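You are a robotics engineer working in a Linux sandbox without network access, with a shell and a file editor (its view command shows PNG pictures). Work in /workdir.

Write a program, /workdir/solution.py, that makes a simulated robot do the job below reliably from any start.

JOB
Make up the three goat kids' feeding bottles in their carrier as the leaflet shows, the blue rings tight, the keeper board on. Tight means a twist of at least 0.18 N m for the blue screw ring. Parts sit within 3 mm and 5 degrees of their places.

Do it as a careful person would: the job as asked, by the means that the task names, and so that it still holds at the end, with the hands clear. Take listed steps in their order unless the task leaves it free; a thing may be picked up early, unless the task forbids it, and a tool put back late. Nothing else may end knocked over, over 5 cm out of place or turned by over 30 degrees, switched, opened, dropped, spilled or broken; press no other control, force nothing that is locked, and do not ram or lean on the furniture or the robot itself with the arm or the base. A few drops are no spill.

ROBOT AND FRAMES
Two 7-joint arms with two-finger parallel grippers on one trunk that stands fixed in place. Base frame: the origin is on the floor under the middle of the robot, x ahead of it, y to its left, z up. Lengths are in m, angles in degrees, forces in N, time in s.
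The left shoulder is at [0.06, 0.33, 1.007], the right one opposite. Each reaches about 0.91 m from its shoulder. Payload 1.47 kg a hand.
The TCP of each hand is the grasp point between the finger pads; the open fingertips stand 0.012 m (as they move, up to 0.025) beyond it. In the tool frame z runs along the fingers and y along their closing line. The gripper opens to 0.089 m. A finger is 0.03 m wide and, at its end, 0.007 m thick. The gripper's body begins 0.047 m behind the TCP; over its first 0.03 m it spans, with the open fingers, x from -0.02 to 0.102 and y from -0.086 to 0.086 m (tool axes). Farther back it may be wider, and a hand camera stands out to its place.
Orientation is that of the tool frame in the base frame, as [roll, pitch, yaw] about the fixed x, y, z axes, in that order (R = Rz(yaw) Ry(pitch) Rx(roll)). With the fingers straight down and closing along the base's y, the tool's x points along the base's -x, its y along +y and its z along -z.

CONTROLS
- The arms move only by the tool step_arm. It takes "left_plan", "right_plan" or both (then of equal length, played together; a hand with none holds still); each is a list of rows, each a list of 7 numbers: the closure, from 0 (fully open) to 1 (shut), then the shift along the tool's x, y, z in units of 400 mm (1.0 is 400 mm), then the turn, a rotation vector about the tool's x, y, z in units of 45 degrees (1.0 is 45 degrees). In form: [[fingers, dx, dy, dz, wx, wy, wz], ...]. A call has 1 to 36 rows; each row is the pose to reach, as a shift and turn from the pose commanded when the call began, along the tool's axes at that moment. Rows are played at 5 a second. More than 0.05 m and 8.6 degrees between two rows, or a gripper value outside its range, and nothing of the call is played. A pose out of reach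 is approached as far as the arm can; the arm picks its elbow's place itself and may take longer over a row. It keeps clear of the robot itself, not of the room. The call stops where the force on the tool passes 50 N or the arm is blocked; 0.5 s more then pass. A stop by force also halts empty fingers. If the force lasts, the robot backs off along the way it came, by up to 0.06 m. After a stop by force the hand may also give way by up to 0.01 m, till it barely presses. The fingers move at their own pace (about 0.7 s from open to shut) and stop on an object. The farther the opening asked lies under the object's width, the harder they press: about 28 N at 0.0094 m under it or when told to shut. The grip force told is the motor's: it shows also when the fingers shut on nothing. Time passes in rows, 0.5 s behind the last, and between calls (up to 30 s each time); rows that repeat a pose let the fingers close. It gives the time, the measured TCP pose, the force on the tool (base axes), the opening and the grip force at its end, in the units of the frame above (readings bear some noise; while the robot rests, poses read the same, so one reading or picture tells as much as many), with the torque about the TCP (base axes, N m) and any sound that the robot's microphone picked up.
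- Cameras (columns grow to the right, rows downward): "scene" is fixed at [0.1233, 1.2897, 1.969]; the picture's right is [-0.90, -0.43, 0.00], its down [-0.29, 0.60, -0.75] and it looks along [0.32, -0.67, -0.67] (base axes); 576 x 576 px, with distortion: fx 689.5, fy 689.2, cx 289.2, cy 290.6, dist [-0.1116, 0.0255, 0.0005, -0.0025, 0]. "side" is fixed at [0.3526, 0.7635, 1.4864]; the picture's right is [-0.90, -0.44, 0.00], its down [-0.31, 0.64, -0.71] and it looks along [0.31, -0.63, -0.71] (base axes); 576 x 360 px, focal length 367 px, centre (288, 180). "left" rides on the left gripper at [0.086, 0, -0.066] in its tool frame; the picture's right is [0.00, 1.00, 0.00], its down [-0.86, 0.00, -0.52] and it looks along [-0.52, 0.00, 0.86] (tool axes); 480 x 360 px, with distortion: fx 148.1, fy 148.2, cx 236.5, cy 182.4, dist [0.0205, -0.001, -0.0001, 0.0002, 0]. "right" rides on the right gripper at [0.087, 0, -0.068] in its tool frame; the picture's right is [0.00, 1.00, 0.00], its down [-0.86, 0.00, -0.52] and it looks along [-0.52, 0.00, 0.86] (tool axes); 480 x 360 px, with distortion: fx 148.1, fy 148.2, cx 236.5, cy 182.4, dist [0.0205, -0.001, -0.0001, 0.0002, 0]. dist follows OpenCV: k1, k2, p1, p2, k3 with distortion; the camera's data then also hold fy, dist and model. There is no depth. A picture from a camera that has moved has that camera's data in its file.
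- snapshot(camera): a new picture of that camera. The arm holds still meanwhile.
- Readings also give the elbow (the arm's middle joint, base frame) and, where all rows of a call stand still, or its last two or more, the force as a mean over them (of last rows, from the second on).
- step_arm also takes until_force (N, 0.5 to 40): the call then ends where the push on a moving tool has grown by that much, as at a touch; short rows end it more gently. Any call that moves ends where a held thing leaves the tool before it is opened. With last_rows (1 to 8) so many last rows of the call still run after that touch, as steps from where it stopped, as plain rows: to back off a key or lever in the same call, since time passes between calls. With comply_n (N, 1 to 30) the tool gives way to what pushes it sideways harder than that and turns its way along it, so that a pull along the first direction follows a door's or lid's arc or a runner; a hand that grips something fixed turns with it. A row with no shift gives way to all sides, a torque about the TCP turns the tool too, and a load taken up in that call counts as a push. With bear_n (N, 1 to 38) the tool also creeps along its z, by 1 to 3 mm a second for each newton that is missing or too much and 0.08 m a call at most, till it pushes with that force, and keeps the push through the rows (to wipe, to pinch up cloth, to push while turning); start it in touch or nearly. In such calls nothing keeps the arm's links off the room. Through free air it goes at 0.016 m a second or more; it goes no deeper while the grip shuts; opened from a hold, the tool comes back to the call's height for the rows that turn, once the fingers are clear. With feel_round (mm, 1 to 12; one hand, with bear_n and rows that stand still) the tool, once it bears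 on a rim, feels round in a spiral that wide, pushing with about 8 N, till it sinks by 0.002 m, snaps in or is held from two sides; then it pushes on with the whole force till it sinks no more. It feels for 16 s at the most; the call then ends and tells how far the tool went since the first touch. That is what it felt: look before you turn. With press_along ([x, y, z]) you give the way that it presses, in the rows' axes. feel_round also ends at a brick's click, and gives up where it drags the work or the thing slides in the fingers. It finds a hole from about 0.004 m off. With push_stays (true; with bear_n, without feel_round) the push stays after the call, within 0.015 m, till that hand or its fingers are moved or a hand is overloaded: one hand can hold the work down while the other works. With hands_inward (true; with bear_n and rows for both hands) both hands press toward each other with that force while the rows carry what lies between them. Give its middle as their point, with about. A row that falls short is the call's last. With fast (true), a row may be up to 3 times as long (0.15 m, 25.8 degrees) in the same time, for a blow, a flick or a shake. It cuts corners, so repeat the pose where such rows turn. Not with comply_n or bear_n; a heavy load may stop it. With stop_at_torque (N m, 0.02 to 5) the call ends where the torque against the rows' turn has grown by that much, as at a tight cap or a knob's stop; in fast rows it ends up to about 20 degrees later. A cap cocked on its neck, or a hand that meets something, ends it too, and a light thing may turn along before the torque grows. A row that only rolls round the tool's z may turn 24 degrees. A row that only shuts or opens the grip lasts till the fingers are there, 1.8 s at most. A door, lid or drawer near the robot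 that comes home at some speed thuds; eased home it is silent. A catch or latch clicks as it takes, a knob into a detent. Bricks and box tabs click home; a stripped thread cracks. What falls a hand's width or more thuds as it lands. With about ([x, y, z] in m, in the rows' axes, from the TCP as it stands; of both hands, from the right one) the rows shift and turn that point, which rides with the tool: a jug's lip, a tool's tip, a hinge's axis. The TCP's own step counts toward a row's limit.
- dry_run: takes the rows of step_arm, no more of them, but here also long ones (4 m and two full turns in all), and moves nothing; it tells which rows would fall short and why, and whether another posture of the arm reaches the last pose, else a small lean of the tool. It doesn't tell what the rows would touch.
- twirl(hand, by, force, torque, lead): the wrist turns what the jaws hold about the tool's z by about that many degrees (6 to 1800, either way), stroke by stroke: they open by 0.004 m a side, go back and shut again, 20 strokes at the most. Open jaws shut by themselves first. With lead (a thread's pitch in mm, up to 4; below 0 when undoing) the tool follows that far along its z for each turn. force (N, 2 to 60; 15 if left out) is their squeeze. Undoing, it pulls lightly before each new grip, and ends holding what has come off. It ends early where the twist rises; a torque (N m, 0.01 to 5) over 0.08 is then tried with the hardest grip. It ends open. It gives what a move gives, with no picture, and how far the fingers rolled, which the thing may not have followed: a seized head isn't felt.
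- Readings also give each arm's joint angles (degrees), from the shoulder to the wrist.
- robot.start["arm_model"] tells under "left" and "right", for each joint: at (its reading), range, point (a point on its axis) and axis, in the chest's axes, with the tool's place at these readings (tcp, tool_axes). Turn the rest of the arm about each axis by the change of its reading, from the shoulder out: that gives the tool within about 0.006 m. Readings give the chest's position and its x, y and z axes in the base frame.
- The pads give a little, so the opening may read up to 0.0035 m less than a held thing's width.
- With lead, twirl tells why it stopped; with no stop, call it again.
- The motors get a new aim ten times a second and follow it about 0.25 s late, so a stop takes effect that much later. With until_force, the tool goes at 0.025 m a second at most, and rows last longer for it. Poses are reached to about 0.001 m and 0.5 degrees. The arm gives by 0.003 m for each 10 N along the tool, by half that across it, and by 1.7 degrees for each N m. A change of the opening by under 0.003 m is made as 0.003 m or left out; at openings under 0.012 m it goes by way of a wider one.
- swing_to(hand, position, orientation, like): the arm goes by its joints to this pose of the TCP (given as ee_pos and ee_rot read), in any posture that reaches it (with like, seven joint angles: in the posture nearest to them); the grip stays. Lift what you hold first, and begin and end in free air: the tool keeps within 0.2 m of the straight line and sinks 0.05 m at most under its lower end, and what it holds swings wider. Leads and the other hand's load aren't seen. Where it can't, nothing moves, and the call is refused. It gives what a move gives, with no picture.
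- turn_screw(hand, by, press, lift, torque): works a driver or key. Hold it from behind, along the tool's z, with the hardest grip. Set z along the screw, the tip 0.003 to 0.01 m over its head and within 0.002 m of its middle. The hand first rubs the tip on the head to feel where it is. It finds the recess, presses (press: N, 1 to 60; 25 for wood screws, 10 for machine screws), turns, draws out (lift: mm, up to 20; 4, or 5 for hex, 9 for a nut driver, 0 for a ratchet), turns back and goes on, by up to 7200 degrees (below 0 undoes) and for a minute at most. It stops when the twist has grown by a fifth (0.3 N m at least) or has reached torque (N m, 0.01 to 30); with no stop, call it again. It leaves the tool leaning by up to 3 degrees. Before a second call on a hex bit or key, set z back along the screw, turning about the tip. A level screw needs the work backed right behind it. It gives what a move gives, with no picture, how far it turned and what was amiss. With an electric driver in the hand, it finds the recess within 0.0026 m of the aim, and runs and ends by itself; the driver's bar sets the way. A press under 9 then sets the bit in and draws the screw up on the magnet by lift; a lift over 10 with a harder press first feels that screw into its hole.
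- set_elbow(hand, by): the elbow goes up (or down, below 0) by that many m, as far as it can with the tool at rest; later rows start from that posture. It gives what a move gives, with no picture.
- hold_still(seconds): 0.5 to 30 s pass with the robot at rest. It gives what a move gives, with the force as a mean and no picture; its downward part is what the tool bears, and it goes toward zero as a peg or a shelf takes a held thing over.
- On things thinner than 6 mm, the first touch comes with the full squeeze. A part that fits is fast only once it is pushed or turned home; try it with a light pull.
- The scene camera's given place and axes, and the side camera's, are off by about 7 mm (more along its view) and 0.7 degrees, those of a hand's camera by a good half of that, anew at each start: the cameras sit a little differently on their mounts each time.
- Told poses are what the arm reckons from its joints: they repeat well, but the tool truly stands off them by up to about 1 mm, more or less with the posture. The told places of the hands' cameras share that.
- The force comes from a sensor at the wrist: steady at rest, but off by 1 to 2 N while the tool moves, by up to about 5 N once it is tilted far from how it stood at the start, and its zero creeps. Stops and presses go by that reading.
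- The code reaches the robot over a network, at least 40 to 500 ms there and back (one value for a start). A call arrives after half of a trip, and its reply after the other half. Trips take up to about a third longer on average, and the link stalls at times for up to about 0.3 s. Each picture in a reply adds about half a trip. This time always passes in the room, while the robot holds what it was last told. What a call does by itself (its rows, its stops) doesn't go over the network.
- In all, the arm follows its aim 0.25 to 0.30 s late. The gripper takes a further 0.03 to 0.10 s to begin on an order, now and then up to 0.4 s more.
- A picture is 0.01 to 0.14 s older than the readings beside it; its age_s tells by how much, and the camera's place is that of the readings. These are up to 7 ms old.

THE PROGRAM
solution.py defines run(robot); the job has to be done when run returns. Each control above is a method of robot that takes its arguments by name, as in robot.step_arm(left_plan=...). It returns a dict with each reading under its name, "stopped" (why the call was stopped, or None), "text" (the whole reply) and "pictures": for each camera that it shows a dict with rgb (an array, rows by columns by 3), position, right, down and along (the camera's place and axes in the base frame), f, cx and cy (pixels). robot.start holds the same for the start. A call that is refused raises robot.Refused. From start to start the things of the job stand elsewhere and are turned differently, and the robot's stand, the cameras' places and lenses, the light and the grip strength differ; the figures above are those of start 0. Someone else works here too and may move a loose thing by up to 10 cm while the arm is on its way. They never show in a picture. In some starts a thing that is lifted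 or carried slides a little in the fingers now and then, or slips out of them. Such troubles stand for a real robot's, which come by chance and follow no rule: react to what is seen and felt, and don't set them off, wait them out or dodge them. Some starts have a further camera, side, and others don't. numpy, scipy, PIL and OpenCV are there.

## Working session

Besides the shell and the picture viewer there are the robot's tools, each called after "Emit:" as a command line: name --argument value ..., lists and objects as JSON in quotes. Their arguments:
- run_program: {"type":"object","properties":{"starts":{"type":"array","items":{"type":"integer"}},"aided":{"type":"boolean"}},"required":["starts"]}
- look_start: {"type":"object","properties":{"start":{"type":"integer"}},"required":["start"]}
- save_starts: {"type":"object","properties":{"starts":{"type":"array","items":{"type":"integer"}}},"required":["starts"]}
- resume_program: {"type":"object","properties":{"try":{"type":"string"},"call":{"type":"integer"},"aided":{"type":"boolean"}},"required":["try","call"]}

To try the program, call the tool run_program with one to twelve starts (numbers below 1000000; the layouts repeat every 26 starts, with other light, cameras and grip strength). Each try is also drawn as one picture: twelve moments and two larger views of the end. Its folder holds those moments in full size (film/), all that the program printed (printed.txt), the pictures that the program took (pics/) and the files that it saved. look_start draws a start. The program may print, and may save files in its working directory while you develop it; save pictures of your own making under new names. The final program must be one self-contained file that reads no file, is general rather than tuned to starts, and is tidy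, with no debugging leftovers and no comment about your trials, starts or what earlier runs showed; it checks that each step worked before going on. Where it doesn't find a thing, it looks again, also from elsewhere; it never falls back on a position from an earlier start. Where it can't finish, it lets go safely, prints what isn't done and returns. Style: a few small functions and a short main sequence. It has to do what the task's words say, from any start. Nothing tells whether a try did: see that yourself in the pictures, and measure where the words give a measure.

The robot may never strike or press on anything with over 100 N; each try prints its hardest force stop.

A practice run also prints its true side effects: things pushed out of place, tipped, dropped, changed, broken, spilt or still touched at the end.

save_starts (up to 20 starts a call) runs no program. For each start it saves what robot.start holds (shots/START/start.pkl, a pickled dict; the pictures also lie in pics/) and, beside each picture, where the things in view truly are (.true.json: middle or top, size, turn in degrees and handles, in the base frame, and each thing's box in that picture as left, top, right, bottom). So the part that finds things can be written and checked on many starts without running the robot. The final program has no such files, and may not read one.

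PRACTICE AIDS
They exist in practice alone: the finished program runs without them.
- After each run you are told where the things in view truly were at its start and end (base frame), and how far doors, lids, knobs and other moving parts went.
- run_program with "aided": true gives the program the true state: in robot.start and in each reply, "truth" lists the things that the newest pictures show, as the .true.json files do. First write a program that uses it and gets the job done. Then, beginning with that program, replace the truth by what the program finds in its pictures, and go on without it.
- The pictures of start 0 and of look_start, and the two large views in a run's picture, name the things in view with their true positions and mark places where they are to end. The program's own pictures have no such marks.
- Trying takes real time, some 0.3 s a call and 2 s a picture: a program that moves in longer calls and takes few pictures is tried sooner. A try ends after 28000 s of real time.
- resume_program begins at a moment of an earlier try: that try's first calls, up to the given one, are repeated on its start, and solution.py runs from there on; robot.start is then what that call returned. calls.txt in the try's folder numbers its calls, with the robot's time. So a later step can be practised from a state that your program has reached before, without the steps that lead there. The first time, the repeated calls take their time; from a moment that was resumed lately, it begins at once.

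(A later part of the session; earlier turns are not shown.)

```bash
cd /workdir && cat src/c_view* src/d_find*
```

```text
# ---------------------------------------------------------------- pictures

class View:
    """A picture of a hand camera, in colours relative to the green table's.

    mount is the camera's shift and turn on its bracket."""

    def __init__(self, picture, mount, p, R, opening):
        self.picture, self.mount, self.p, self.R, self.opening = picture, mount, p, R, opening
        rgb = cv2.GaussianBlur(picture['rgb'].astype(np.float32), (0, 0), 0.7)
        greenness = rgb[..., 1] - np.maximum(rgb[..., 0], rgb[..., 2])
        self.rgb = rgb / np.median(rgb[greenness >= np.percentile(greenness, 88)], 0)
        self.told_axes = np.array([picture['right'], picture['down'], picture['along']])

    def coloured_like(self, kind):
        red, green, blue = np.log(self.rgb + 0.03).transpose(2, 0, 1)
        u, v, tolerance = HUE[kind]
        bright = green > (-0.3 if kind == 'bottle' else -3)
        return np.float32(bright & (np.hypot(red - green - u, blue - green - v) < tolerance))

    @property
    def eye(self):
        return self.picture['position'] + self.mount[:3] @ self.told_axes

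    def project(self, points):
        pic = self.picture
        d = (points - self.eye) @ (self.told_axes.T @ Rotation.from_rotvec(self.mount[3:]).as_matrix())
        x, y = (np.clip(d[..., k] / np.maximum(d[..., 2], 1e-3), -2.5, 2.5) for k in (0, 1))
        k1, k2, p1, p2, k3 = pic['dist']
        r = x * x + y * y
        grow = 1 + r * (k1 + r * (k2 + r * k3))
        return np.stack([pic['cx'] + pic['f'] * (x * grow + 2 * p1 * x * y + p2 * (r + 2 * x * x)),
                         pic['cy'] + pic['fy'] * (y * grow + 2 * p2 * x * y + p1 * (r + 2 * y * y))], -1)

    def hull(self, points):
        """The points that make up the outline of a convex piece, and their pixels."""
        pixels = self.project(points).astype(np.float32)
        order = cv2.convexHull(pixels, returnPoints=False)[:, 0]
        return points[order], pixels[order]

    def paint(self, image, points, value):
        cv2.fillConvexPoly(image, np.int32(self.hull(points)[1] * 16), value, shift=4)

    def cover(self, things):
        """For each pixel, the height of the tallest known thing in it; the gripper counts as infinite."""
        image = np.zeros(self.rgb.shape[:2], np.float32)
        pieces = [t.at(np.vstack(s)) for t in things for s in SOLIDS[t.kind]]
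        for points in sorted(pieces, key=lambda s: s[:, 2].max()):
            self.paint(image, points, float(points[:, 2].max()))
        inner, tip = self.opening / 2, fingertip(self.opening)
        for side in (-1, 1):
            pad = [(x, side * (inner + y), tip + z) for x in (-.015, .015)
                   for y, z in ((0, 0), (.007, 0), (.0085, -.008), (0, -.045), (.0085, -.045))]
            link = [(x, side * y, z) for x in (-.016, .016) for y, z in (
                (inner + .004, tip - .036), (inner + .017, tip - .036), (.02, -.06), (.3 * inner + .055, -.06))]
            for piece in (pad, link):
                self.paint(image, self.p + np.array(piece) @ self.R.T, 9.0)
        image[288:] = 9.0
        return cv2.dilate(image, np.ones((3, 3)))


def sample(image, pixels, outside=0.0):
    shape = pixels.shape[:-1] + image.shape[2:]
    if not pixels.size:
        return np.zeros(shape)
    grid = np.float32(pixels).reshape(len(pixels), -1, 2)
    return cv2.remap(image, grid, None, cv2.INTER_LINEAR, borderValue=(outside,) * 3).reshape(shape)


def trace(view, points):
    """Places about 2 pixels apart on a convex piece's outline, with their outward normals."""
    corners, pixels = view.hull(points)
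    steps = np.roll(pixels, -1, 0) - pixels
    lengths = np.hypot(*steps.T) + 1e-6
    run = np.concatenate([[0], np.cumsum(lengths)])
    along = np.arange(0, run[-1], max(2.0, run[-1] / 300))
    k = np.searchsorted(run, along, 'right') - 1
    share = ((along - run[k]) / lengths[k])[:, None]
    places = corners[k] + share * (np.roll(corners, -1, 0) - corners)[k]
    return places, np.column_stack([steps[k, 1], -steps[k, 0]]) / lengths[k, None]


def outlines(view, thing, cover):
    """Places on the thing's visible edges, and the normals that point off it."""
    pieces = [trace(view, thing.at(np.vstack(s))) for s in SOLIDS[thing.kind]]
    places, normals = map(np.vstack, zip(*pieces))
    pixels, owner = view.project(places), np.repeat(range(len(pieces)), [len(n) for _, n in pieces])
    outer = np.all([(owner == k) | ((pixels @ n.T - (pixels[owner == k] * n).sum(1)).max(1) >= 0)
                    for k, (_, n) in enumerate(pieces)], 0)
    places, normals = places[outer], normals[outer]
    for rim in OPENINGS.get(thing.kind, []):
        more, outward = trace(view, thing.at(rim))
        places, normals = np.vstack([places, more]), np.vstack([normals, -outward])
    visible = sample(cover, view.project(places), 9.0) < places[:, 2] + 0.001
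    return places[visible], normals[visible]


def edge_offsets(view, places, normals, kind, reach):
    """How far along each normal the picture's nearest strong edge lies (NaN for none)."""
    steps = np.arange(-reach - 1, reach + 1.1, 0.5)
    pixels = view.project(places)[:, None] + normals[:, None] * steps[:, None]
    profile = sample(view.rgb, pixels, np.nan) @ CHANNEL[kind]
    drop = np.nan_to_num(profile[:, :-2] - profile[:, 2:])
    before, here, after = drop[:, :-2], drop[:, 1:-1], drop[:, 2:]
    steps = steps[2:-2]
    peaks = np.where((here >= before) & (here > after) & (here > 0.03), here, 0)
    best = np.arange(len(places)), np.argmax(peaks / (1 + (steps / reach) ** 2), 1)
    shift = 0.25 * (after - before)[best] / np.maximum((2 * here - before - after)[best], 1e-6)
    return np.where(peaks[best] > 0, steps[best[1]] + shift, np.nan)


def edge_equations(view, thing, cover, reach, pivot):
    """Edge offsets (in pixels or mm, whichever is coarser), and their slopes by pose and mount."""
    places, normals = outlines(view, thing, cover)
    if not len(places):
        return np.zeros((0, 13))
    slopes = view.project(places + 1e-4 * np.eye(3)[:, None]) - view.project(places)
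    g = (slopes * normals).sum(-1).T / 1e-4
    rows = np.column_stack([edge_offsets(view, places, normals, thing.kind, reach), g, np.cross(places - pivot, g),
                            -g @ view.told_axes.T, -np.cross(places - view.eye, g) @ view.told_axes.T])
    return rows / np.maximum(1, np.linalg.norm(g, axis=1) / 1000)[:, None]


# How far a fit may expect to shift (m) and turn (rad) a thing.
STANDING = (.05, .05, 1e-5, 1e-5, 1e-5, .5)
LYING = (.02, .02, .003, .2, .2, .5)
IN_HAND = (.0015, .0015, .005, .02, .02, .02)
ON_SEAT = (.004, .004, .006, .05, .05, .2)


def fit(things, views, others=(), freedom=STANDING, mount=False, reaches=(6, 4, 3, 2, 2, 2)):
    """Move the things (and the camera's mount) until their outlines lie on edges.

    Sets each thing's support: the share of its visible outline that met an edge."""
    size = 6 * len(things) + 6
    spread = np.concatenate([np.tile(freedom, len(things)), np.repeat([.004, .007] if mount else [1e-6] * 2, 3)])
    moved = np.zeros(size)
    for reach in reaches:
        normal, right = np.diag(spread ** -2.0), -moved / spread ** 2
        for k, thing in enumerate(things):
            riders = thing.riders
            scene = [*things, *others, *riders]
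            rows = np.vstack([edge_equations(v, part, v.cover([t for t in scene if t is not part]), reach, thing.p)
                              for v in views for part in (thing, *riders)])
            thing.seen = len(rows)
            rows = rows[np.isfinite(rows[:, 0])]
            thing.support = np.clip(1.75 - abs(rows[:, 0]), 0, 1).sum() / max(thing.seen, 20)
            weighted = rows[:, 1:].T / (1 + (3 * rows[:, 0] / reach) ** 2)
            index = np.r_[6 * k:6 * k + 6, size - 6:size]
            normal[np.ix_(index, index)] += weighted @ rows[:, 1:]
            right[index] += weighted @ rows[:, 0]
        step = np.linalg.solve(normal, right)
        moved += step
        for thing, change in zip(things, step.reshape(-1, 6)):
            thing.p, thing.R = thing.p + change[:3], Rotation.from_rotvec(change[3:]).as_matrix() @ thing.R
        if mount:
            views[0].mount += step[-6:]


FAIR, GOOD = 0.6, 0.8
# Tilts at which the small parts can rest on the table by themselves.
RESTS = {'valve': (0, 69, 134), 'teat': (0, 106), 'ring': (0, 90, 180)}
CELL = 0.004
GRID = np.stack(np.meshgrid(np.arange(0.42, 1.25, CELL), np.arange(-0.55, 0.8, CELL), indexing='ij'), -1)


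def colour_map(kinds, views, known, z):
    """For each grid cell at this height, the share of the views in which it has one of the kinds' colours."""
    places = np.dstack([GRID, np.full(GRID.shape[:2], z)])
    votes, seen = 0.03, 0.1
    for view in views:
        pixels = view.project(places)
        free = sample(view.cover(known), pixels, 9.0) < z
        coloured = np.max([view.coloured_like(kind) for kind in kinds], 0)
        votes, seen = votes + free * sample(coloured, pixels), seen + free
    return np.float32(votes / seen)


def stencil(outline, yaw, openings=()):
    half = int(np.hypot(*outline[:, :2].T).max() / CELL) + 5
    image = np.zeros((2 * half + 1,) * 2, np.float32)
    for value, rim in [(1.0, outline)] + [(0.0, rim) for rim in openings]:
        cells = (rim @ turn_about(UP, yaw).T)[:, 1::-1] / CELL + half
        cv2.fillConvexPoly(image, np.int32(cells * 16), value, shift=4)
    return image


def candidates(kind, views, known, count, load=()):
    """The places on the table where the kind's colour best fills its shape, and no more than that."""
    layers = SOLIDS[kind][0]
    maps = [colour_map({kind, *(k for k, _ in load)}, views, known, TABLE + o[0, 2]) for o in layers]
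    yaws, scores = YAWS.get(kind, [0]), []
    for yaw in yaws:
        score = 0
        for outline, image in zip(layers, maps):
            inside = stencil(outline, yaw, OPENINGS[kind] if kind == 'board' else ())
            around = cv2.dilate(inside, np.ones((7, 7))) - cv2.dilate(inside, np.ones((3, 3)))
            score = score + cv2.filter2D(image, -1, inside / inside.sum() - 0.6 * around / around.sum())
        scores.append(score / len(layers))
    best, found = np.max(scores, 0) * (GRID[..., 0] > (0.75 if kind == 'leaflet' else 0.5)), []
    while len(found) < count and best.max() > 0.2:
        cell = np.unravel_index(best.argmax(), best.shape)
        found.append(Thing(kind, [*GRID[cell], TABLE], yaws[np.argmax([s[cell] for s in scores])]))
        best[np.linalg.norm(GRID - GRID[cell], axis=2) < 0.035] = 0
    return found


def measure(thing, views, others, **options):
    """A copy of the thing, moved to where the pictures show it. Its support tells how well they do."""
    trial = copy.copy(thing)
    fit([trial], views, others, **options)
    return trial


def is_new(thing, known):
    return all(np.linalg.norm(thing.middle - t.middle) > 0.02 for t in known if t.kind == thing.kind)


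def find(kind, views, known, count=1, load=()):
    """Things of this kind that stand on the table and are not among the known ones."""
    found = []
    shifts = (*POCKETS, -0.015, 0.015) if kind in ('carrier', 'board') else (0,)
    turns = (0, -30, 30) if kind == 'bottle' else (0,)
    for guess in candidates(kind, views, known, count + 3, load) if count else ():
        thing = max((measure(Thing(kind, guess.at((x, 0, 0)), guess.yaw + turn, load), views, known + found,
                             reaches=(10, 6, 4, 3, 2, 2)) for x in shifts for turn in turns), key=lambda t: t.support)
        if kind == 'bottle':
            thing.R = turn_about(UP, (thing.yaw + 135) % 90 - 135)
        if thing.support > FAIR and is_new(thing, known + found):
            found.append(thing)
        if len(found) == count:
            break
    return found


def lying(kind, place, direction, tilt):
    """A part that lies on the table at this place, its top tilted toward the direction."""
    thing = Thing(kind, place, direction)
    thing.R = thing.R @ turn_about(np.array([0, 1, 0]), tilt)
    thing.p -= (*(thing.middle - thing.p)[:2], thing.corners[:, 2].min() - TABLE)
    return thing


def find_lost(thing, views, known):
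    """The best match for a thing that may stand, lie or lean anywhere; None if there is none."""
    kind, found = thing.kind, []
    if kind not in RESTS:
        return next(iter(find(kind, views, known, load=thing.load)), None)
    for guess in candidates(kind, views, known, 2):
        nearest = sorted(views, key=lambda view: np.linalg.norm(view.eye - guess.p))[:5]
        trials = [measure(lying(kind, guess.p, direction, tilt), nearest, known, freedom=LYING)
                  for tilt in (30, *RESTS[kind][1:]) for direction in range(0, 360, 45)]
        found += [measure(guess, nearest, known), *(t for t in trials if not t.upright or t.p[2] > TABLE + 0.008)]
    return max((t for t in found if t.support > FAIR and t.seen > 50 and is_new(t, known)), default=None,
               key=lambda t: t.support + 0.1 * any(abs(t.tilt - rest) < 8 for rest in RESTS[kind]))


def locate(thing, views, others):
    """Update the thing's pose: near its place if it shows well there, else wherever it shows best."""
    best = measure(thing, views, others, freedom=STANDING if thing.upright else LYING)
    if thing.upright and (best.support < GOOD or np.linalg.norm(best.p - thing.p) > 0.004):
        best = max([best, *find(thing.kind, views, others, load=thing.load)], key=lambda t: t.support)
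    if best.support > FAIR:
        thing.p, thing.R = best.p, best.R
    return best.support > FAIR


def follow(thing, views, others):
    """Update the pose of a thing at the side of the pictures, only if they show plainly that it was moved."""
    here = measure(thing, views, others, reaches=(4, 2))
    if here.seen > 30 and here.support < 0.4:
        for found in find(thing.kind, views, others, load=thing.load):
            if found.support > GOOD and found.seen > 30:
                thing.p, thing.R = found.p, found.R
```

```bash
cd /workdir && cat src/e_arm* src/f_plan*
```

```text
# ---------------------------------------------------------------- arms

class Trouble(Exception):
    """A step did not work."""


def pose(heading, lean):
    """Tool axes: the fingers lean from straight down toward the heading, the camera on the far side."""
    return turn_about(UP, heading) @ turn_about(np.array([0, 1, 0]), -lean) @ np.diag([1.0, -1.0, -1.0])


def ahead(heading):
    return turn_about(UP, heading)[:, 0]


class Arm:
    def __init__(self, robot, side):
        self.robot, self.side, self.sign = robot, side, 1 if side == 'left' else -1
        self.shoulder = np.array([0.06, 0.33 * self.sign, 1.007])
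        self.mount, self.closure, self.width, self.held = np.zeros(6), 0.0, 0.0, None
        self.read(robot.start)

    def read(self, reply):
        self.p, self.force, self.moment = (
            np.array(reply[f'{self.side}_{name}']) for name in ('ee_pos', 'wrist_force', 'moment'))
        self.R = Rotation.from_euler('xyz', reply[f'{self.side}_ee_rot'], degrees=True).as_matrix()
        self.opening, self.stopped = reply[f'{self.side}_opening'], reply.get('stopped')
        if self.held:
            self.held.p, self.held.R = self.p + self.R @ self.held_p, self.R @ self.held_R

    def call(self, control, **arguments):
        try:
            self.read(getattr(self.robot, control)(**arguments))
        except self.robot.Refused as refusal:
            raise Trouble(f'the {self.side} arm refused a move: {refusal}') from None

    @property
    def heading(self):
        return heading_of(self.R)

    @property
    def lean(self):
        return np.degrees(np.arcsin(self.R[2, 0]))

    @property
    def gripping(self):
        return 0.6 * self.width < self.opening < self.width + 0.004

    def hold(self, thing):
        self.held, self.held_p, self.held_R = thing, self.R.T @ (thing.p - self.p), self.R.T @ thing.R

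    def bearing(self, p):
        return np.degrees(np.arctan2(*(p - self.shoulder)[1::-1]))

    def spare_reach(self, p, R):
        wrist = p - 0.247 * R[:, 2] - self.shoulder
        along = wrist @ R[:, 2]
        return 0.649 - np.hypot(along, np.linalg.norm(wrist - along * R[:, 2]) - 0.076)

    def within_reach(self, p, R):
        while self.spare_reach(p, R) < 0.003:
            p = p - 0.001 * ahead(self.bearing(p))
        return p

    def play(self, way, step=0.04, turn=8.0, **options):
        """Go through the poses in turn. Returns why the arm stopped early, if it did."""
        poses, p0, R0 = [], self.p, self.R
        for p, R in way:
            spin = Rotation.from_matrix(R @ R0.T).as_rotvec(degrees=True)
            count = int(max(np.linalg.norm(p - p0) / step, np.linalg.norm(spin) / turn) + 0.999) or 1
            poses += [(p0 + (p - p0) * s, turn_about(spin, s) @ R0) for s in np.arange(1, count + 1) / count]
            p0, R0 = p, R
        for first in range(0, len(poses), 36):
            rows = [[self.closure, *self.R.T @ (self.within_reach(p, R) - self.p) / 0.4,
                     *Rotation.from_matrix(self.R.T @ R).as_rotvec(degrees=True) / 45]
                    for p, R in poses[first:first + 36]]
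            self.call('step_arm', **{f'{self.side}_plan': np.array(rows).tolist()}, **options)
            if self.stopped:
                break
        return self.stopped

    def move(self, *way, **options):
        """Move through free air."""
        if self.play([*way, way[-1]], **options):
            raise Trouble(f'the {self.side} arm stopped: {self.stopped}')
        if np.linalg.norm(self.within_reach(*way[-1]) - self.p) > 0.008:
            raise Trouble(f'the {self.side} arm fell short')

    def settle(self, p, R):
        for _ in range(3):
            if np.linalg.norm(self.within_reach(p, R) - self.p) > 0.0005:
                self.move((p, R), step=0.02)

    def rise(self, by):
        self.move((self.p + UP * by, self.R))

    def jaws(self, width):
        self.closure = float(np.clip(1 - width / 0.089, 0, 1))
        self.call('step_arm', **{f'{self.side}_plan': [[self.closure, 0, 0, 0, 0, 0, 0]]})

    def grip(self, width):
        """Shut the jaws. Returns whether they stopped on something of this width."""
        self.width = width
        self.jaws(0)
        return self.gripping

    def rest(self):
        self.call('hold_still', seconds=0.5)

    def swing(self, p, R):
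        """Go to a pose with the elbow up and the wrist untwisted."""
        angles = Rotation.from_matrix(R).as_euler('xyz', degrees=True)
        self.call('swing_to', hand=self.side, position=p.tolist(), orientation=angles.tolist(),
                  like=[0, 10, 0, 90, 0, 60, 0])

    def look(self):
        picture = self.robot.snapshot(camera=self.side)['pictures'][self.side]
        return View(picture, self.mount, self.p, self.R, self.opening)


# ---------------------------------------------------------------- grasps

# Per kind: height of the lowest fingertip corner over the foot, and the width that the jaws close on.
GRIPS = {'bottle': (.102, .0352), 'valve': (.0115, .014), 'teat': (.024, .0115), 'ring': (.009, .0435),
         'board': (.0015, .059)}
# Small parts that have fallen over are taken by their widest section: its place on their axis, and its width.
WAISTS = {'valve': (.009, .035), 'teat': (.002, .034), 'ring': (.011, .0435)}
JAW_GAP, HOVER, LEANS = 0.014, 0.045, range(-30, 61, 5)


def surface(stack):
    """Points about 7 mm apart on the sides of a piece."""
    runs = [np.concatenate([[0], np.cumsum(np.linalg.norm(np.roll(o, -1, 0) - o, axis=1))]) for o in stack]
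    shares = np.linspace(0, 1, int(runs[0][-1] / 0.007) + 2)
    rims = [np.column_stack([np.interp(shares * run[-1], run, np.append(c, c[0])) for c in outline.T])
            for run, outline in zip(runs, stack)]
    walls = [np.linspace(a, b, int((b[0, 2] - a[0, 2]) / 0.007) + 2).reshape(-1, 3) for a, b in zip(rims, rims[1:])]
    return np.vstack(rims + walls)


PINS = [[disc(.0045, .1164, x), disc(.0045, .135, x)] for x in POSTS]
SURFACES = {kind: np.vstack([surface(s) for s in stacks + PINS * (kind == 'carrier')])
            for kind, stacks in SOLIDS.items()}


def obstacles(things, near):
    points = np.vstack([t.at(SURFACES[t.kind]) for t in things])
    return points[np.linalg.norm((points - near)[:, :2], axis=1) < 0.28]


def clearance(points, p, R, opening):
    """The least distance from the points to the hand, which is taken as a few boxes."""
    inner, tip = opening / 2, fingertip(opening)
    boxes = np.array([(-.015, inner, tip - .007, .015, inner + .007, tip),
                      (-.015, inner, tip - .04, .015, inner + .013, tip - .007),
                      (-.018, inner, -.047, .018, inner + .025, tip - .036),
                      (-.027, 0, -.09, .027, .045 + .42 * opening, -.047),
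                      (.03, 0, -.11, .104, .018, -.052),
                      (-.06, 0, -.3, .05, .05, -.075)])
    local = (points - p) @ R
    local[:, 1] = abs(local[:, 1])
    gaps = np.maximum(np.maximum(boxes[:, None, :3] - local, local - boxes[:, None, 3:]), 0)
    return np.sqrt((gaps ** 2).sum(-1).min(initial=1))


def grip_width(thing):
    return (GRIPS if thing.upright else WAISTS)[thing.kind][1]


def grip_point(thing, R):
    """Where the TCP has to be to grip the thing."""
    if thing.upright:
        corner = thing.p + UP * GRIPS[thing.kind][0]
    else:
        corner = thing.at((0, 0, WAISTS[thing.kind][0]))
        corner[2] = max(TABLE + 0.002, corner[2] - 0.011)
    tip = corner + UP * 0.015 * abs(R[2, 0]) + np.copysign(0.005, R[2, 0]) * ahead(heading_of(R))
    return tip - R[:, 2] * fingertip(grip_width(thing))


def awkwardness(arm, thing, heading, lean, points, gap=JAW_GAP):
    """A cost for gripping the thing in this way: infinite out of reach, over 100 for a collision."""
    R = pose(heading, lean)
    p = grip_point(thing, R)
    twist, spare = abs(heading - arm.bearing(thing.p)), arm.spare_reach(p + UP * HOVER, R)
    if twist > 100 or spare < 0.004:
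        return np.inf
    room = clearance(points, p, R, grip_width(thing) + gap)
    return (100 * (room < 0.002) + 20 * max(0, 1 - room / 0.012) ** 2 + 10 * max(0, 1 - spare / 0.03) ** 2
            + (twist / 40) ** 2 + abs(lean - 10) / 5)


def best_tipping(held_R):
    """The least tilt to which the hand can bring a part that it holds with these axes, and the lean for it."""
    return min((np.degrees(np.arccos(np.clip((pose(0, lean) @ held_R)[2, 2], -1, 1))), lean) for lean in LEANS)
```

```bash
cd /workdir && cat src/g_job*; cat dev/mk; cat dev/brief; cat dev/harness.py
```

```text
# ---------------------------------------------------------------- the job

COUNTS = {'carrier': 1, 'board': 1, 'ring': 3, 'valve': 3, 'teat': 3, 'leaflet': 1, 'bottle': 3}
# Poses for looking over the table: x, y, z, heading, lean.
LOOKOUTS = {'left': [(.66, .17, .95, -15, 5), (.62, .20, .95, -75, 25), (.62, .16, .95, 0, 40),
                     (.62, .22, .95, 55, 20), (.62, .42, .98, 0, 30)],
            'right': [(.64, -.20, .92, 20, 45), (.64, -.12, .92, 70, 15), (.62, -.16, .92, -30, 25),
                      (.55, -.30, .98, 10, 30)]}
# Per kind: the height over its seat at which it is lined up, and how far short of the seat it may touch.
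# A squeezed teat stops on the valve's stem and sinks home when let go; a ring stops on the thread.
LANDINGS = {'bottle': (.045, .015), 'valve': (.016, .006), 'teat': (.021, .02), 'ring': (.028, .0125),
            'board': (.03, .01)}
CENTRED_ON = {'valve': ['bottle'], 'teat': ['valve'], 'ring': ['bottle', 'teat']}
HANDY_LEANS = {'left': range(13, 33), 'right': range(13, 48)}
THREAD_PITCH, THREAD_LENGTH, TIGHT = 0.003, 0.006, 0.26


class Job:
    def __init__(self, robot):
        self.left, self.right = self.arms = Arm(robot, 'left'), Arm(robot, 'right')
        self.loose = []

    def others(self, thing):
        return [part for t in self.loose if t is not thing for part in (t, *t.riders)]

    def of_kind(self, *kinds):
        return [t for t in self.loose if t.kind in kinds]

    @property
    def carrier(self):
        return self.of_kind('carrier')[0]

    def to_come(self):
        """The bottles as they will stand in the carrier."""
        return [self.carrier.seated(kind, x) for x in POCKETS for kind in ('bottle', 'teat', 'ring')]

    # ------------------------------------------------------------ looking

    def tour(self, arm, shift=0.0):
        self.give_way(arm)
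        views = []
        for x, y, z, heading, lean in LOOKOUTS[arm.side]:
            self.travel(arm, np.array([x + shift, y, max(z, self.headroom(arm) - 0.01)]), pose(heading, lean))
            views.append(arm.look())
        return views

    def survey(self):
        """Find everything, and find how each hand camera sits on its bracket."""
        for arm in self.arms:
            arm.swing(*self.home(arm))
        tours = [self.tour(self.right), self.tour(self.left)]
        views = tours[0] + tours[1]
        marks = [t for kind in ('carrier', 'board', 'ring', 'valve', 'teat')
                 for t in candidates(kind, views, [], COUNTS[kind])]
        for tour in tours:
            fit(marks, tour, mount=True, reaches=(10, 8, 6, 4, 3, 2, 2, 2))
        for shift in (0.04, -0.05, None):
            for kind, count in COUNTS.items():
                self.loose += find(kind, views, self.loose, count - len(self.of_kind(kind)))
            missing = [k for k, count in COUNTS.items() if k != 'leaflet' and len(self.of_kind(k)) < count]
            if not missing:
                return
            if shift:
                views = self.tour(self.right, shift) + self.tour(self.left, shift)
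        raise Trouble('these were not found: ' + ', '.join(missing))

    def refresh(self, view, target=None):
        """Measure the target anew, and follow other things that were moved. Returns whether the target shows."""
        seen = target is not None and locate(target, [view], self.others(target))
        for thing in self.loose:
            if thing not in (target, self.left.held, self.right.held) and thing.kind != 'leaflet':
                follow(thing, [view], self.others(thing))
        return seen

    def search(self, thing):
        """Look all over the table for a thing that is not where it was, and may have fallen over."""
        for shift in (0, -0.07, 0.05):
            views = [view for arm in self.arms if not arm.held for view in self.tour(arm, shift)]
            found = find_lost(thing, views, self.others(thing))
            if found:
                thing.p, thing.R = found.p, found.R
                return
        raise Trouble(f'a {thing.kind} is lost')

    def inspect(self, kind, x, view, **options):
        """Measure the part that should be at this place in the carrier."""
        others = [self.carrier.seated(*entry) for entry in self.carrier.load if entry != (kind, x)]
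        return measure(self.carrier.seated(kind, x), [view], self.loose + others, **options)

    # ------------------------------------------------------------ moving about

    def home(self, arm):
        return np.array([0.5, 0.42 * arm.sign, 1.0]), pose(0, arm.lean if arm.held else 25)

    def park(self, arm):
        """Take the arm aside, and undo the drift of its posture."""
        if np.linalg.norm(arm.p - self.home(arm)[0]) > 0.03:
            self.travel(arm, *self.home(arm))
            if not arm.held:
                arm.swing(*self.home(arm))

    def give_way(self, arm):
        """Take the other arm out of this one's way."""
        self.park(self.right if arm is self.left else self.left)

    def headroom(self, arm):
        """The height of the TCP at which the hand and its load pass over everything."""
        tops = [t.at(SURFACES[t.kind])[:, 2].max() for t in self.others(arm.held) if t.kind != 'leaflet']
        return max([TABLE + 0.135, *tops]) + 0.02 + max(0.03, arm.p[2] - arm.held.p[2] if arm.held else 0)

    def travel(self, arm, p, R):
        """Go up, across and down again; a short way is gone directly."""
        if np.linalg.norm((p - arm.p)[:2]) < 0.015 and abs(heading_of(R @ arm.R.T)) < 8:
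            return arm.move((p, R))
        z = self.headroom(arm)
        start, end = (q + UP * max(0, z - q[2]) for q in (arm.p, p))
        arm.move((start, arm.R), (end, R), *[(end, R)] * int(p[2] < z - 0.02), (p, R))

    # ------------------------------------------------------------ taking

    def best_grip(self, arm, thing, more=()):
        """The cost of the easiest way to take a thing, and its heading and lean."""
        points = obstacles(self.others(thing) + list(more), thing.p)
        headings, leans = arm.bearing(thing.p) + np.arange(-100, 101, 10), LEANS
        if thing.kind == 'board':
            headings, leans = [(thing.yaw + 180) % 180 - 180], (10, 15)
        elif 20 < thing.tilt < 165:
            headings = np.degrees(np.arctan2(thing.R[1, 2], thing.R[0, 2])) + np.array([-180, 0, 180])
        costs = [(awkwardness(arm, thing, heading, lean, points), heading, lean) for heading in headings for lean in leans]
        return min((cost + self.later_cost(arm, thing, *way) if cost < 100 else cost, way) for cost, *way in costs)

    def later_cost(self, arm, thing, heading, lean):
        """The grip has to let a fallen part be tipped up, and a square one be lined up with the carrier."""
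        if not thing.upright:
            return best_tipping(pose(heading, lean).T @ thing.R)[0] / 3
        if thing.kind != 'board' and (lean not in HANDY_LEANS[arm.side] or abs(heading - arm.bearing(thing.p)) > 75):
            return 55
        if thing.kind not in ('bottle', 'board'):
            return 0
        seat = self.carrier.seated(*next(step for step in STEPS[len(self.carrier.load):] if step[0] == thing.kind))
        return min(50, awkwardness(self.left, seat, heading + seat.yaw - thing.yaw, lean,
                                   obstacles(self.others(thing), seat.p), 0.006))

    def choose_arm(self, thing):
        cost = self.best_grip(self.left, thing)[0]
        if thing.kind in ('bottle', 'board') or cost < 14 or cost <= self.best_grip(self.right, thing)[0]:
            return self.left
        return self.right

    def try_to_take(self, arm, thing, R):
        """One go at gripping a thing. Returns False if it was not where it was expected."""
        width = grip_width(thing)
        self.give_way(arm)
        arm.closure = 1 - (width + JAW_GAP) / 0.089
        self.travel(arm, grip_point(thing, R) + UP * HOVER, R)
        for allowed in (0.01, 0.003):
            expected = grip_point(thing, R)
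            if not self.refresh(arm.look(), thing):
                arm.rise(HOVER)
                if not self.refresh(arm.look(), thing):
                    self.search(thing)
                return False
            p = grip_point(thing, R)
            room = clearance(obstacles(self.others(thing), p), p, R, arm.opening)
            if np.linalg.norm(p - expected) > allowed or room < 0.001:
                return False
            if arm.p[2] > p[2] + 0.01:
                arm.move((p + UP * 0.025, R))
                if arm.play([(p, R)], until_force=6):
                    arm.rise(HOVER)
                    return False
        arm.settle(p, R)
        if not arm.grip(width):
            arm.jaws(width + JAW_GAP)
            arm.rise(HOVER)
            return False
        arm.hold(thing)
        arm.held_p[1] = 0
        if thing.kind == 'board':
            arm.held_R = arm.R.T @ turn_about(UP, arm.heading)
        arm.rise(0.02)
        return True

    def take(self, thing):
        """Pick a thing up, upright, with the arm that suits it, and return that arm."""
        for _ in range(10):
            arm = self.choose_arm(thing)
            cost, way = self.best_grip(arm, thing)
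            if cost > 100:
                self.make_room(thing)
            elif self.try_to_take(arm, thing, pose(*way)):
                if thing.upright:
                    return arm
                self.set_down(arm)
                self.search(thing)
        raise Trouble(f'a {thing.kind} could not be gripped')

    def make_room(self, thing):
        """Draw the board away from the carrier; for any other part, move its nearest neighbour."""
        if thing.kind == 'board':
            return self.draw_off(thing)
        for other in sorted(self.of_kind(*WAISTS), key=lambda t: np.linalg.norm(t.p - thing.p)):
            if 0 < np.linalg.norm(other.p - thing.p) < 0.1 and self.best_grip(self.choose_arm(other), other)[0] < 100:
                return self.set_down(self.take(other))
        raise Trouble(f'there is no room to grip a {thing.kind}')

    def draw_off(self, board):
        """Slide the board sideways, with the shut fingers in its middle hole."""
        arm, R = self.left, pose((board.yaw + 180) % 180 - 180, 10)
        offset, away = UP * 0.006 - R[:, 2] * fingertip(0), R[:, 1] * np.sign(R[:, 1] @ (board.p - self.carrier.p))
        self.give_way(arm)
        arm.closure = 1.0
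        self.travel(arm, board.p + offset + UP * HOVER, R)
        expected = board.p
        if not self.refresh(arm.look(), board):
            return self.search(board)
        if np.linalg.norm(board.p - expected) < 0.005 and not arm.play([(board.p + offset, R)], until_force=6):
            arm.play([(board.p + offset + away * 0.035, R)], until_force=10)
            board.p = board.p + away * 0.022
        arm.rise(HOVER)

    def fetch(self, kind):
        """Get a thing of this kind into the left hand: first one that sits badly, else the easiest."""
        thing = min(self.of_kind(kind), key=lambda t: (t.p[2] < TABLE + 0.005, self.best_grip(self.left, t)[0], t.p[0]))
        for _ in range(3):
            arm = self.take(thing)
            if arm is self.left and (kind == 'board' or round(arm.lean) in HANDY_LEANS['left']):
                return thing
            self.set_down(arm)
        raise Trouble(f'a {kind} could not be passed to the left hand')

    def check_grip(self, arm, view):
        """See how the held thing sits in the fingers now."""
        thing = arm.held
        if not arm.gripping:
            raise Trouble(f'a {thing.kind} slipped out of the fingers')
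        seen = measure(thing, [view], [], freedom=IN_HAND, reaches=(8, 6, 4, 3, 2, 2))
        if seen.support > FAIR:
            thing.p, thing.R = seen.p, seen.R
            arm.hold(thing)

    # ------------------------------------------------------------ putting down

    def lower(self, arm, foot, R, gap):
        """Lower the held thing onto its place. Returns how far short of it the thing came to rest."""
        p = foot - R @ arm.held_p
        if not arm.play([(p + UP * gap, R)], until_force=6):
            arm.settle(p + UP * gap, R)
            arm.play([(p - UP * 0.006, R)], step=0.002, until_force=7 if arm.held.kind in ('bottle', 'board') else 4)
        return arm.held.p[2] - foot[2]

    def let_go(self, arm, thing, z):
        """Leave the thing standing at this height."""
        arm.held, thing.p, thing.R = None, np.array([*thing.p[:2], z]), turn_about(UP, thing.yaw)
        arm.jaws(arm.width + 0.007)
        arm.rise(HOVER)

    def free_spot(self, arm, lean):
        """A clear place on the table for the held thing, from which the left arm can take it."""
        thing, spots = arm.held, []
        points = np.vstack([t.at(SURFACES[t.kind]) for t in self.others(thing) + self.to_come()])
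        tree, rim = cKDTree(points[:, :2]), (SOLIDS[thing.kind][0][0] @ thing.R.T)[:, :2]
        later = [(self.left, 20)] if thing.upright else [(arm, LEANS[0]), (arm, LEANS[-1])]
        for x in np.arange(0.56, 0.8, 0.02):
            for y in np.arange(-0.32, 0.6, 0.02):
                spot, room = Thing(thing.kind, (x, y, TABLE)), tree.query(np.vstack([rim, rim / 2]) + (x, y))[0].min()
                if room > 0.015:
                    near = points[np.linalg.norm(points - spot.p, axis=1) < 0.28]
                    costs = [min(150, awkwardness(a, spot, self.putting_heading(a, spot.p), way, near))
                             for a, way in [(arm, lean), *later]]
                    spots.append((costs[0] + np.mean(costs[1:]) + 0.1 / min(room, 0.06) + 0.3 / (x - TABLE_EDGE)
                                  + np.linalg.norm(spot.p - thing.p), x, y))
        if not spots or min(spots)[0] > 100:
            raise Trouble(f'there is no free place for a {thing.kind}')
        return np.array([*min(spots)[1:], TABLE])

    def putting_heading(self, arm, foot):
        return arm.heading if arm.held and arm.held.kind in ('bottle', 'board') else arm.bearing(foot)

    def set_down(self, arm):
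        """Stand the held thing on a free place on the table, as nearly upright as the hand can lean."""
        thing = arm.held
        lean, allowed = (arm.lean, 0.012) if thing.upright else (best_tipping(arm.held_R)[1], 0.04)
        self.give_way(arm)
        foot = self.free_spot(arm, lean)
        for _ in range(3):
            R = pose(self.putting_heading(arm, foot), lean)
            self.travel(arm, foot - R @ arm.held_p + UP * 0.07, R)
            view = arm.look()
            self.check_grip(arm, view)
            self.refresh(view)
            planned, foot = foot, self.free_spot(arm, lean)
            if np.allclose(planned, foot) and (self.lower(arm, foot, R, allowed) < allowed or not arm.gripping):
                return self.let_go(arm, thing, TABLE)
        raise Trouble(f'a {thing.kind} could not be put down')

    def clear_carrier(self):
        """Move away the parts that could not be reached once the bottles stand in the carrier."""
        for thing in self.of_kind(*WAISTS):
            now, later = (min(self.best_grip(a, thing, more)[0] for a in self.arms) for more in ((), self.to_come()))
            if later > max(27, now + 5):
                self.set_down(self.take(thing))

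    # ------------------------------------------------------------ seating

    def seat_pose(self, thing, foot):
        """The tool's axes for seating the held thing upright."""
        arm = self.left
        upright = turn_about(UP, self.carrier.yaw) @ arm.held_R.T
        if thing.kind in ('bottle', 'board'):
            return upright
        lean, points = np.degrees(np.arcsin(upright[2, 0])), obstacles(self.others(thing), foot)
        points = points[np.linalg.norm((points - foot)[:, :2], axis=1) > 0.033]
        heading = min(arm.bearing(foot) + np.arange(-40, 41, 10),
                      key=lambda h: awkwardness(arm, Thing(thing.kind, foot), h, lean, points, 0.007))
        return turn_about(UP, heading - heading_of(upright)) @ upright

    def aim(self, thing, x):
        """Measure the seat from just in front of it, with the held thing in the same picture."""
        arm = self.left
        for _ in range(4):
            expected = self.carrier.seated(thing.kind, x).p
            R = self.seat_pose(thing, expected)
            back = 0.1 * ahead(heading_of(R) + 90) if thing.kind == 'board' else 0.045 * ahead(heading_of(R))
            self.give_way(arm)
            self.travel(arm, np.array([*(expected - R @ arm.held_p)[:2], self.headroom(arm)]) - back, R)
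            view = arm.look()
            self.check_grip(arm, view)
            if not self.refresh(view, self.carrier):
                self.search(self.carrier)
                continue
            foot = self.carrier.seated(thing.kind, x).p
            below = [self.inspect(kind, x, view) for kind in CENTRED_ON.get(thing.kind, [])]
            if below:
                foot[:2] = np.mean([part.p[:2] for part in below], 0)
            if np.linalg.norm(foot - expected) < 0.006 and all(part.support > FAIR for part in below):
                return foot
        raise Trouble(f'the place for a {thing.kind} could not be seen')

    def put_on(self, thing, x):
        """Lower the held thing until it is on its seat or has slipped onto it, and return the seat."""
        arm, (gap, allowed) = self.left, LANDINGS[thing.kind]
        for _ in range(3):
            foot = self.aim(thing, x)
            R = self.seat_pose(thing, foot)
            arm.move((np.array([*(foot - R @ arm.held_p)[:2], arm.p[2]]), R))
            if any(-0.005 < self.lower(arm, foot, R, gap) < allowed or not arm.gripping for _ in range(2)):
                return foot
        raise Trouble(f'a {thing.kind} does not go home')

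    def sits(self, kind, x):
        """Look whether a part that was let go sits in its place."""
        part = self.inspect(kind, x, self.left.look(), freedom=ON_SEAT)
        offset = part.p - self.carrier.seated(kind, x).p
        return part.support > FAIR and np.hypot(*offset[:2]) < 0.004 and abs(offset[2]) < (
            0.008 if kind == 'teat' else 0.005)

    # ------------------------------------------------------------ screwing

    def turn_ring(self, foot, heading, lean, sink=0.0, step=8.0, **options):
        """Turn the hand about the ring's axis. Returns why it stopped early, if it did."""
        arm = self.left
        offset = arm.R.T @ (foot - arm.p)
        shares = np.linspace(0, 1, int(abs(heading - arm.heading) / step) + 2)[1:]
        axes = [pose(arm.heading + (heading - arm.heading) * s, lean) for s in shares]
        return arm.play([(foot - UP * sink * s - R @ offset, R) for s, R in zip(shares, axes)],
                        turn=step + 0.5, **options)

    def twist(self, foot):
        arm = self.left
        arm.rest()
        return (arm.moment + np.cross(arm.p - foot, arm.force))[2]

    def regrip_ring(self, foot, heading):
        """Take the ring anew at this heading. Returns the twist that the open hand reads."""
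        arm, R = self.left, pose(heading, 20)
        arm.jaws(0.051)
        self.turn_ring(foot, heading, 20, step=20, fast=True)
        arm.settle(grip_point(Thing('ring', foot), R), R)
        slack = self.twist(foot)
        if not arm.grip(GRIPS['ring'][1]) or arm.opening < 0.04:
            raise Trouble('a ring is not on its bottle')
        return slack

    def is_tight(self, foot, slack):
        """Turn on in small steps, until the ring holds the twist at rest."""
        for _ in range(6):
            if self.twist(foot) - slack > TIGHT:
                return True
            self.turn_ring(foot, self.left.heading - 2, 20)
        return self.twist(foot) - slack > TIGHT

    def screw(self, seat):
        """Screw the held ring down, stroke by stroke. One that binds in its first turn is undone again."""
        arm, turned, tight = self.left, 0.0, False
        span = [h for h in arm.bearing(seat) + np.arange(-60, 71, 5)
                if arm.spare_reach(grip_point(Thing('ring', seat), pose(h, 20)), pose(h, 20)) > 0.013]
        self.turn_ring(seat, arm.heading - 30, arm.lean, 0.001)
        while not tight:
            if turned > 1500:
                raise Trouble('a ring does not come tight')
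            foot = seat + UP * max(0.002, THREAD_LENGTH - THREAD_PITCH * turned / 360)
            slack = self.regrip_ring(foot, span[-1])
            tight = self.turn_ring(foot, span[0], 20, 0.0015, stop_at_torque=0.17) and self.is_tight(foot, slack)
            turned += span[-1] - arm.heading
        if turned < 360:
            for _ in np.arange(0, turned + 150, span[-1] - span[0]):
                self.regrip_ring(foot, span[0])
                self.turn_ring(foot, span[-1], 20, -0.001)
            raise Trouble('a ring binds on its thread')

    # ------------------------------------------------------------ steps

    def fit_part(self, kind, x):
        if kind == 'bottle':
            self.clear_carrier()
        thing = self.fetch(kind)
        seat = self.put_on(thing, x)
        self.left.held = None
        try:
            if kind == 'ring':
                self.screw(seat)
        finally:
            self.let_go(self.left, thing, seat[2] + THREAD_LENGTH * (kind == 'ring'))
        self.loose.remove(thing)
        if kind != 'ring' and not self.sits(kind, x):
            self.loose.append(thing)
            raise Trouble(f'a {kind} did not stay in its place')
        self.carrier.load.append((kind, x))

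    def empty_hands(self):
        """Put down what is still held, and look for what has slipped out."""
        for arm in self.arms:
            thing = arm.held
            if thing and arm.gripping:
                self.set_down(arm)
            elif thing:
                self.let_go(arm, thing, TABLE)
                self.search(thing)

    def do_step(self, kind, x):
        for tries_left in range(4, -1, -1):
            try:
                self.empty_hands()
                return self.fit_part(kind, x)
            except Trouble:
                if not tries_left:
                    raise

    def withdraw(self):
        """Put down what is still held, if need be on what is right below it, and take the hands away."""
        with suppress(Trouble):
            self.empty_hands()
        for arm in self.arms:
            with suppress(Trouble):
                if arm.held:
                    self.lower(arm, np.array([*arm.held.p[:2], TABLE]), arm.R, 0.01)
                    self.let_go(arm, arm.held, TABLE)
                self.park(arm)


STEPS = [(kind, x) for kind in ('bottle', 'valve', 'teat', 'ring') for x in POCKETS[::-1]] + [('board', 0.0)]


def run(robot):
    job, steps = Job(robot), list(STEPS)
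    try:
        job.survey()
        while steps:
            job.do_step(*steps[0])
            steps.pop(0)
    except Trouble as trouble:
        print(f'Stopped: {trouble}. Not fitted:', ', '.join(kind for kind, _ in steps))
    job.withdraw()
#!/bin/bash
# dev/mk [h] : build solution.py (h = with the dev harness)
cd /workdir; cat src/*.py > solution.py; [ "$1" = h ] && cat dev/harness.py >> solution.py; python3 -m py_compile solution.py; wc -l solution.py
#!/bin/bash
# dev/brief RUNPREFIX : only the unusual lines
cd /workdir; for d in runs/$1*; do echo "== $d $(grep -c DONE $d/log.txt) done; passes $(grep -c set_down $d/log.txt); twists $(grep screwed $d/log.txt | awk '{printf "%s ", $4}') $(tail -1 $d/log.txt)"; grep -E "TEXT|DROP|SLIP|TROUBLE|Error|line |take.*False|sits.*False|REJ|MOVED|UNSEEN|SEARCHED|DRAWN|ROOM|FALL" $d/log.txt | sed -E 's/ q\[[^]]*\]//; s/ f \[[^]]*\]//; s/ s-?[0-9.]+\/-?[0-9]+//' | cut -c1-${W:-170}; done


# ======== dev harness (aided) ========
import pickle, builtins, time, traceback
LOG = open('log.txt', 'w'); SH = open('shots.pkl', 'wb')
def log(*a): builtins.print('%6.1f' % G['clock'], *a, file=LOG, flush=True)
G = dict(clock=0., truth=[], job=None, n=0, stack=[], calls=0)
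KIND = {'carrier': 'carrier', 'feeding': 'bottle', 'valve': 'valve', 'teat': 'teat', 'ring': 'ring', 'keeper': 'board', 'leaflet': 'leaflet'}
HALF = {'carrier': .0675, 'bottle': .059, 'valve': .0114, 'teat': .024, 'ring': .011, 'board': .006, 'leaflet': .133}
def mm(v): return '[' + ' '.join('%.1f' % (1000 * x) for x in v) + ']'
def true_of(t):
    c = t.at((0, 0, HALF[t.kind])); ts = [u for u in G['truth'] if any(k in u['name'] and v == t.kind for k, v in KIND.items())]
    if not ts: return None, None
    u = min(ts, key=lambda u: np.linalg.norm(u['centre'] - c)); return u, c - u['centre']
def err(t):
    u, e = true_of(t)
    if u is None: return t.kind + ' no-truth'
    return '%s e%s tilt%d/%d%s s%.2f/%d' % (t.kind, mm(e), u['tilt'], t.tilt, ' y%.1f' % ((t.yaw - u['yaw'] + 45) % 90 - 45) if t.kind in YAWS else '', getattr(t, 'support', -1), getattr(t, 'seen', -1))
class Spy:
    def __init__(s, r): s.r = r; s.start = r.start; s.Refused = r.Refused
    def __getattr__(s, n):
        def f(**kw):
            r = getattr(s.r, n)(**kw); G['calls'] += 1
            G['clock'] = r.get('clock', G['clock'])
            if 'truth' in r and n == 'snapshot': G['truth'] = r['truth']
            if n != 'snapshot':
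                G['last'] = r
                for l in r['text'].split('\n'):
                    if l and not l.startswith(('left', 'right', 'chest', 'clock', 'stops so far')) and 'changed by as much' not in l and 'torque grew' not in l: log('   TEXT', G['calls'], '/'.join(G['stack']), l[:90])
                if 'left the tool' in r['text'] or 'thud' in r['text']:
                    for a in (G['job'].left, G['job'].right):
                        if a.held:
                            s.r.hold_still(seconds=1); G['calls'] += 2; G['truth'] = s.r.snapshot(camera='scene')['truth']
                            log('   DROP', a.side, r[a.side + '_ee_pos'], r[a.side + '_opening'], a.held.kind, true_of(a.held)[0])
            return r
        return f
_look = Arm.look
def look(s):
    v = _look(s); j = G['job']; G['n'] += 1; G['view'] = v
    pic = dict(v.picture); pic['rgb'] = cv2.imencode('.png', pic['rgb'])[1]
    pickle.dump(dict(n=G['n'], tag='/'.join(G['stack']), cam=s.side, pic=pic, p=s.p, R=s.R, opening=s.opening, truth=G['truth'], mount=s.mount.copy(), clock=G['clock'],
                     things=[(t.kind, t.p.copy(), t.R.copy(), t is s.held) for t in j.others(None)]), SH); SH.flush()
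    if s.held:
        u, e = true_of(s.held)
        if u is None or np.linalg.norm(e) > .0025 or abs(u['tilt'] - s.held.tilt) > 3: log('   SLIP? #%d' % G['n'], err(s.held), 'open', s.opening)
    return v
Arm.look = look
def wrap(name, after=None):
    f = getattr(Job, name)
    def g(s, *a, **k):
        G['job'] = s; G['stack'].append(name)
        try: r = f(s, *a, **k)
        except Trouble as t:
            if G.get('tr') is not t: G['tr'] = t; log('TROUBLE in', name, t, 'call', G['calls'])
            raise
        finally: G['stack'].pop()
        if after: after(s, r, *a)
        return r
    setattr(Job, name, g)
def q(arm): return 'q' + str([round(x) for x in G['last'][arm.side + '_joint angles']]).replace(' ', '')
wrap('survey', lambda s, r: log('survey', [t.kind[0] + '%.2f' % t.support for t in s.loose], 'mounts', [(mm(a.mount[:3]), np.degrees(a.mount[3:]).round(2).tolist()) for a in (s.left, s.right)]))
wrap('try_to_take', lambda s, r, arm, t, R: log('take #%d' % G['n'], arm.side, r, t.kind, t.p.round(3), 'h%.0f l%.0f' % (arm.heading, arm.lean), 'open', arm.opening, q(arm)))
def after_aim(s, r, t, x):
    tg = s.carrier if t.kind in ('bottle', 'board') else Thing(CENTRED_ON[t.kind][0], [*r[:2], TABLE + SEATS[CENTRED_ON[t.kind][0]]]); a, b = true_of(t)[1], true_of(tg)[1]
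    log(' aim #%d' % G['n'], 'held', err(t), '| target', err(tg), '| MISS', mm((b - a)[:2]) if a is not None and b is not None else None)
wrap('aim', after_aim)
wrap('lower', lambda s, r, arm, foot, *a: log('  lower', arm.held.kind, 'short %.1f' % (r * 1000), 'lat', mm((arm.held.p - foot)[:2]), 'f', arm.force, 'stop', bool(arm.stopped), q(arm), 'call', G['calls'], 'REJ' if foot[2] > .745 and not -.005 < r < LANDINGS[arm.held.kind][1] else ''))
wrap('set_down', lambda s, r, arm: log('set_down', arm.side, arm.p.round(3)))
wrap('twist', lambda s, r, foot: log('    twist %.3f h%.0f' % (r, s.left.heading), 'f', s.left.force, 'z %.4f' % s.left.p[2], 'open', s.left.opening))
def after_tight(s, r, foot, slack): G['tw'] = (s.left.moment + np.cross(s.left.p - foot, s.left.force))[2] - slack
wrap('is_tight', after_tight)
wrap('screw', lambda s, r, seat: log('  screwed twist %.2f' % G['tw']))
wrap('fit_part', lambda s, r, kind, x: log('DONE #%d' % G['n'], kind, 'call', G['calls']))
def after_sits(s, r, kind, x):
    u = s.inspect(kind, x, G['view'], freedom=ON_SEAT); t = true_of(u)[0]
    log('  sits', kind, r, mm(u.p - s.carrier.seated(kind, x).p), 'tilt %.1f' % np.degrees(np.arccos(u.R[2, 2])), 's%.2f' % u.support, t and (t['centre'], t['tilt']))
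wrap('sits', after_sits)
_refresh = Job.refresh
def refresh(s, view, target=None):
    was = [(t, t.p.copy()) for t in s.loose]; r = _refresh(s, view, target)
    for t, p in was:
        if np.linalg.norm(t.p - p) > .008: log('  MOVED #%d' % G['n'], 'target' if t is target else 'side', t.p[:2].round(3), 'by', mm((t.p - p)[:2]), err(t))
    if target and not r: log('  UNSEEN #%d' % G['n'], err(target))
    return r
Job.refresh = refresh
wrap('search', lambda s, r, t: log('  SEARCHED', err(t)))
wrap('draw_off', lambda s, r, t: log('  DRAWN', t.p.round(3), s.left.force))
wrap('make_room', lambda s, r, t: log('  ROOM for', t.kind))
for n in ('empty_hands', 'tour', 'put_on', 'fetch', 'clear_carrier'): wrap(n)
_run = run
def run(robot):
    t0 = time.process_time()
    try: _run(Spy(robot))
    except Exception: log(traceback.format_exc()); builtins.print('CRASH')
    log('END cpu %.0f' % (time.process_time() - t0))
```

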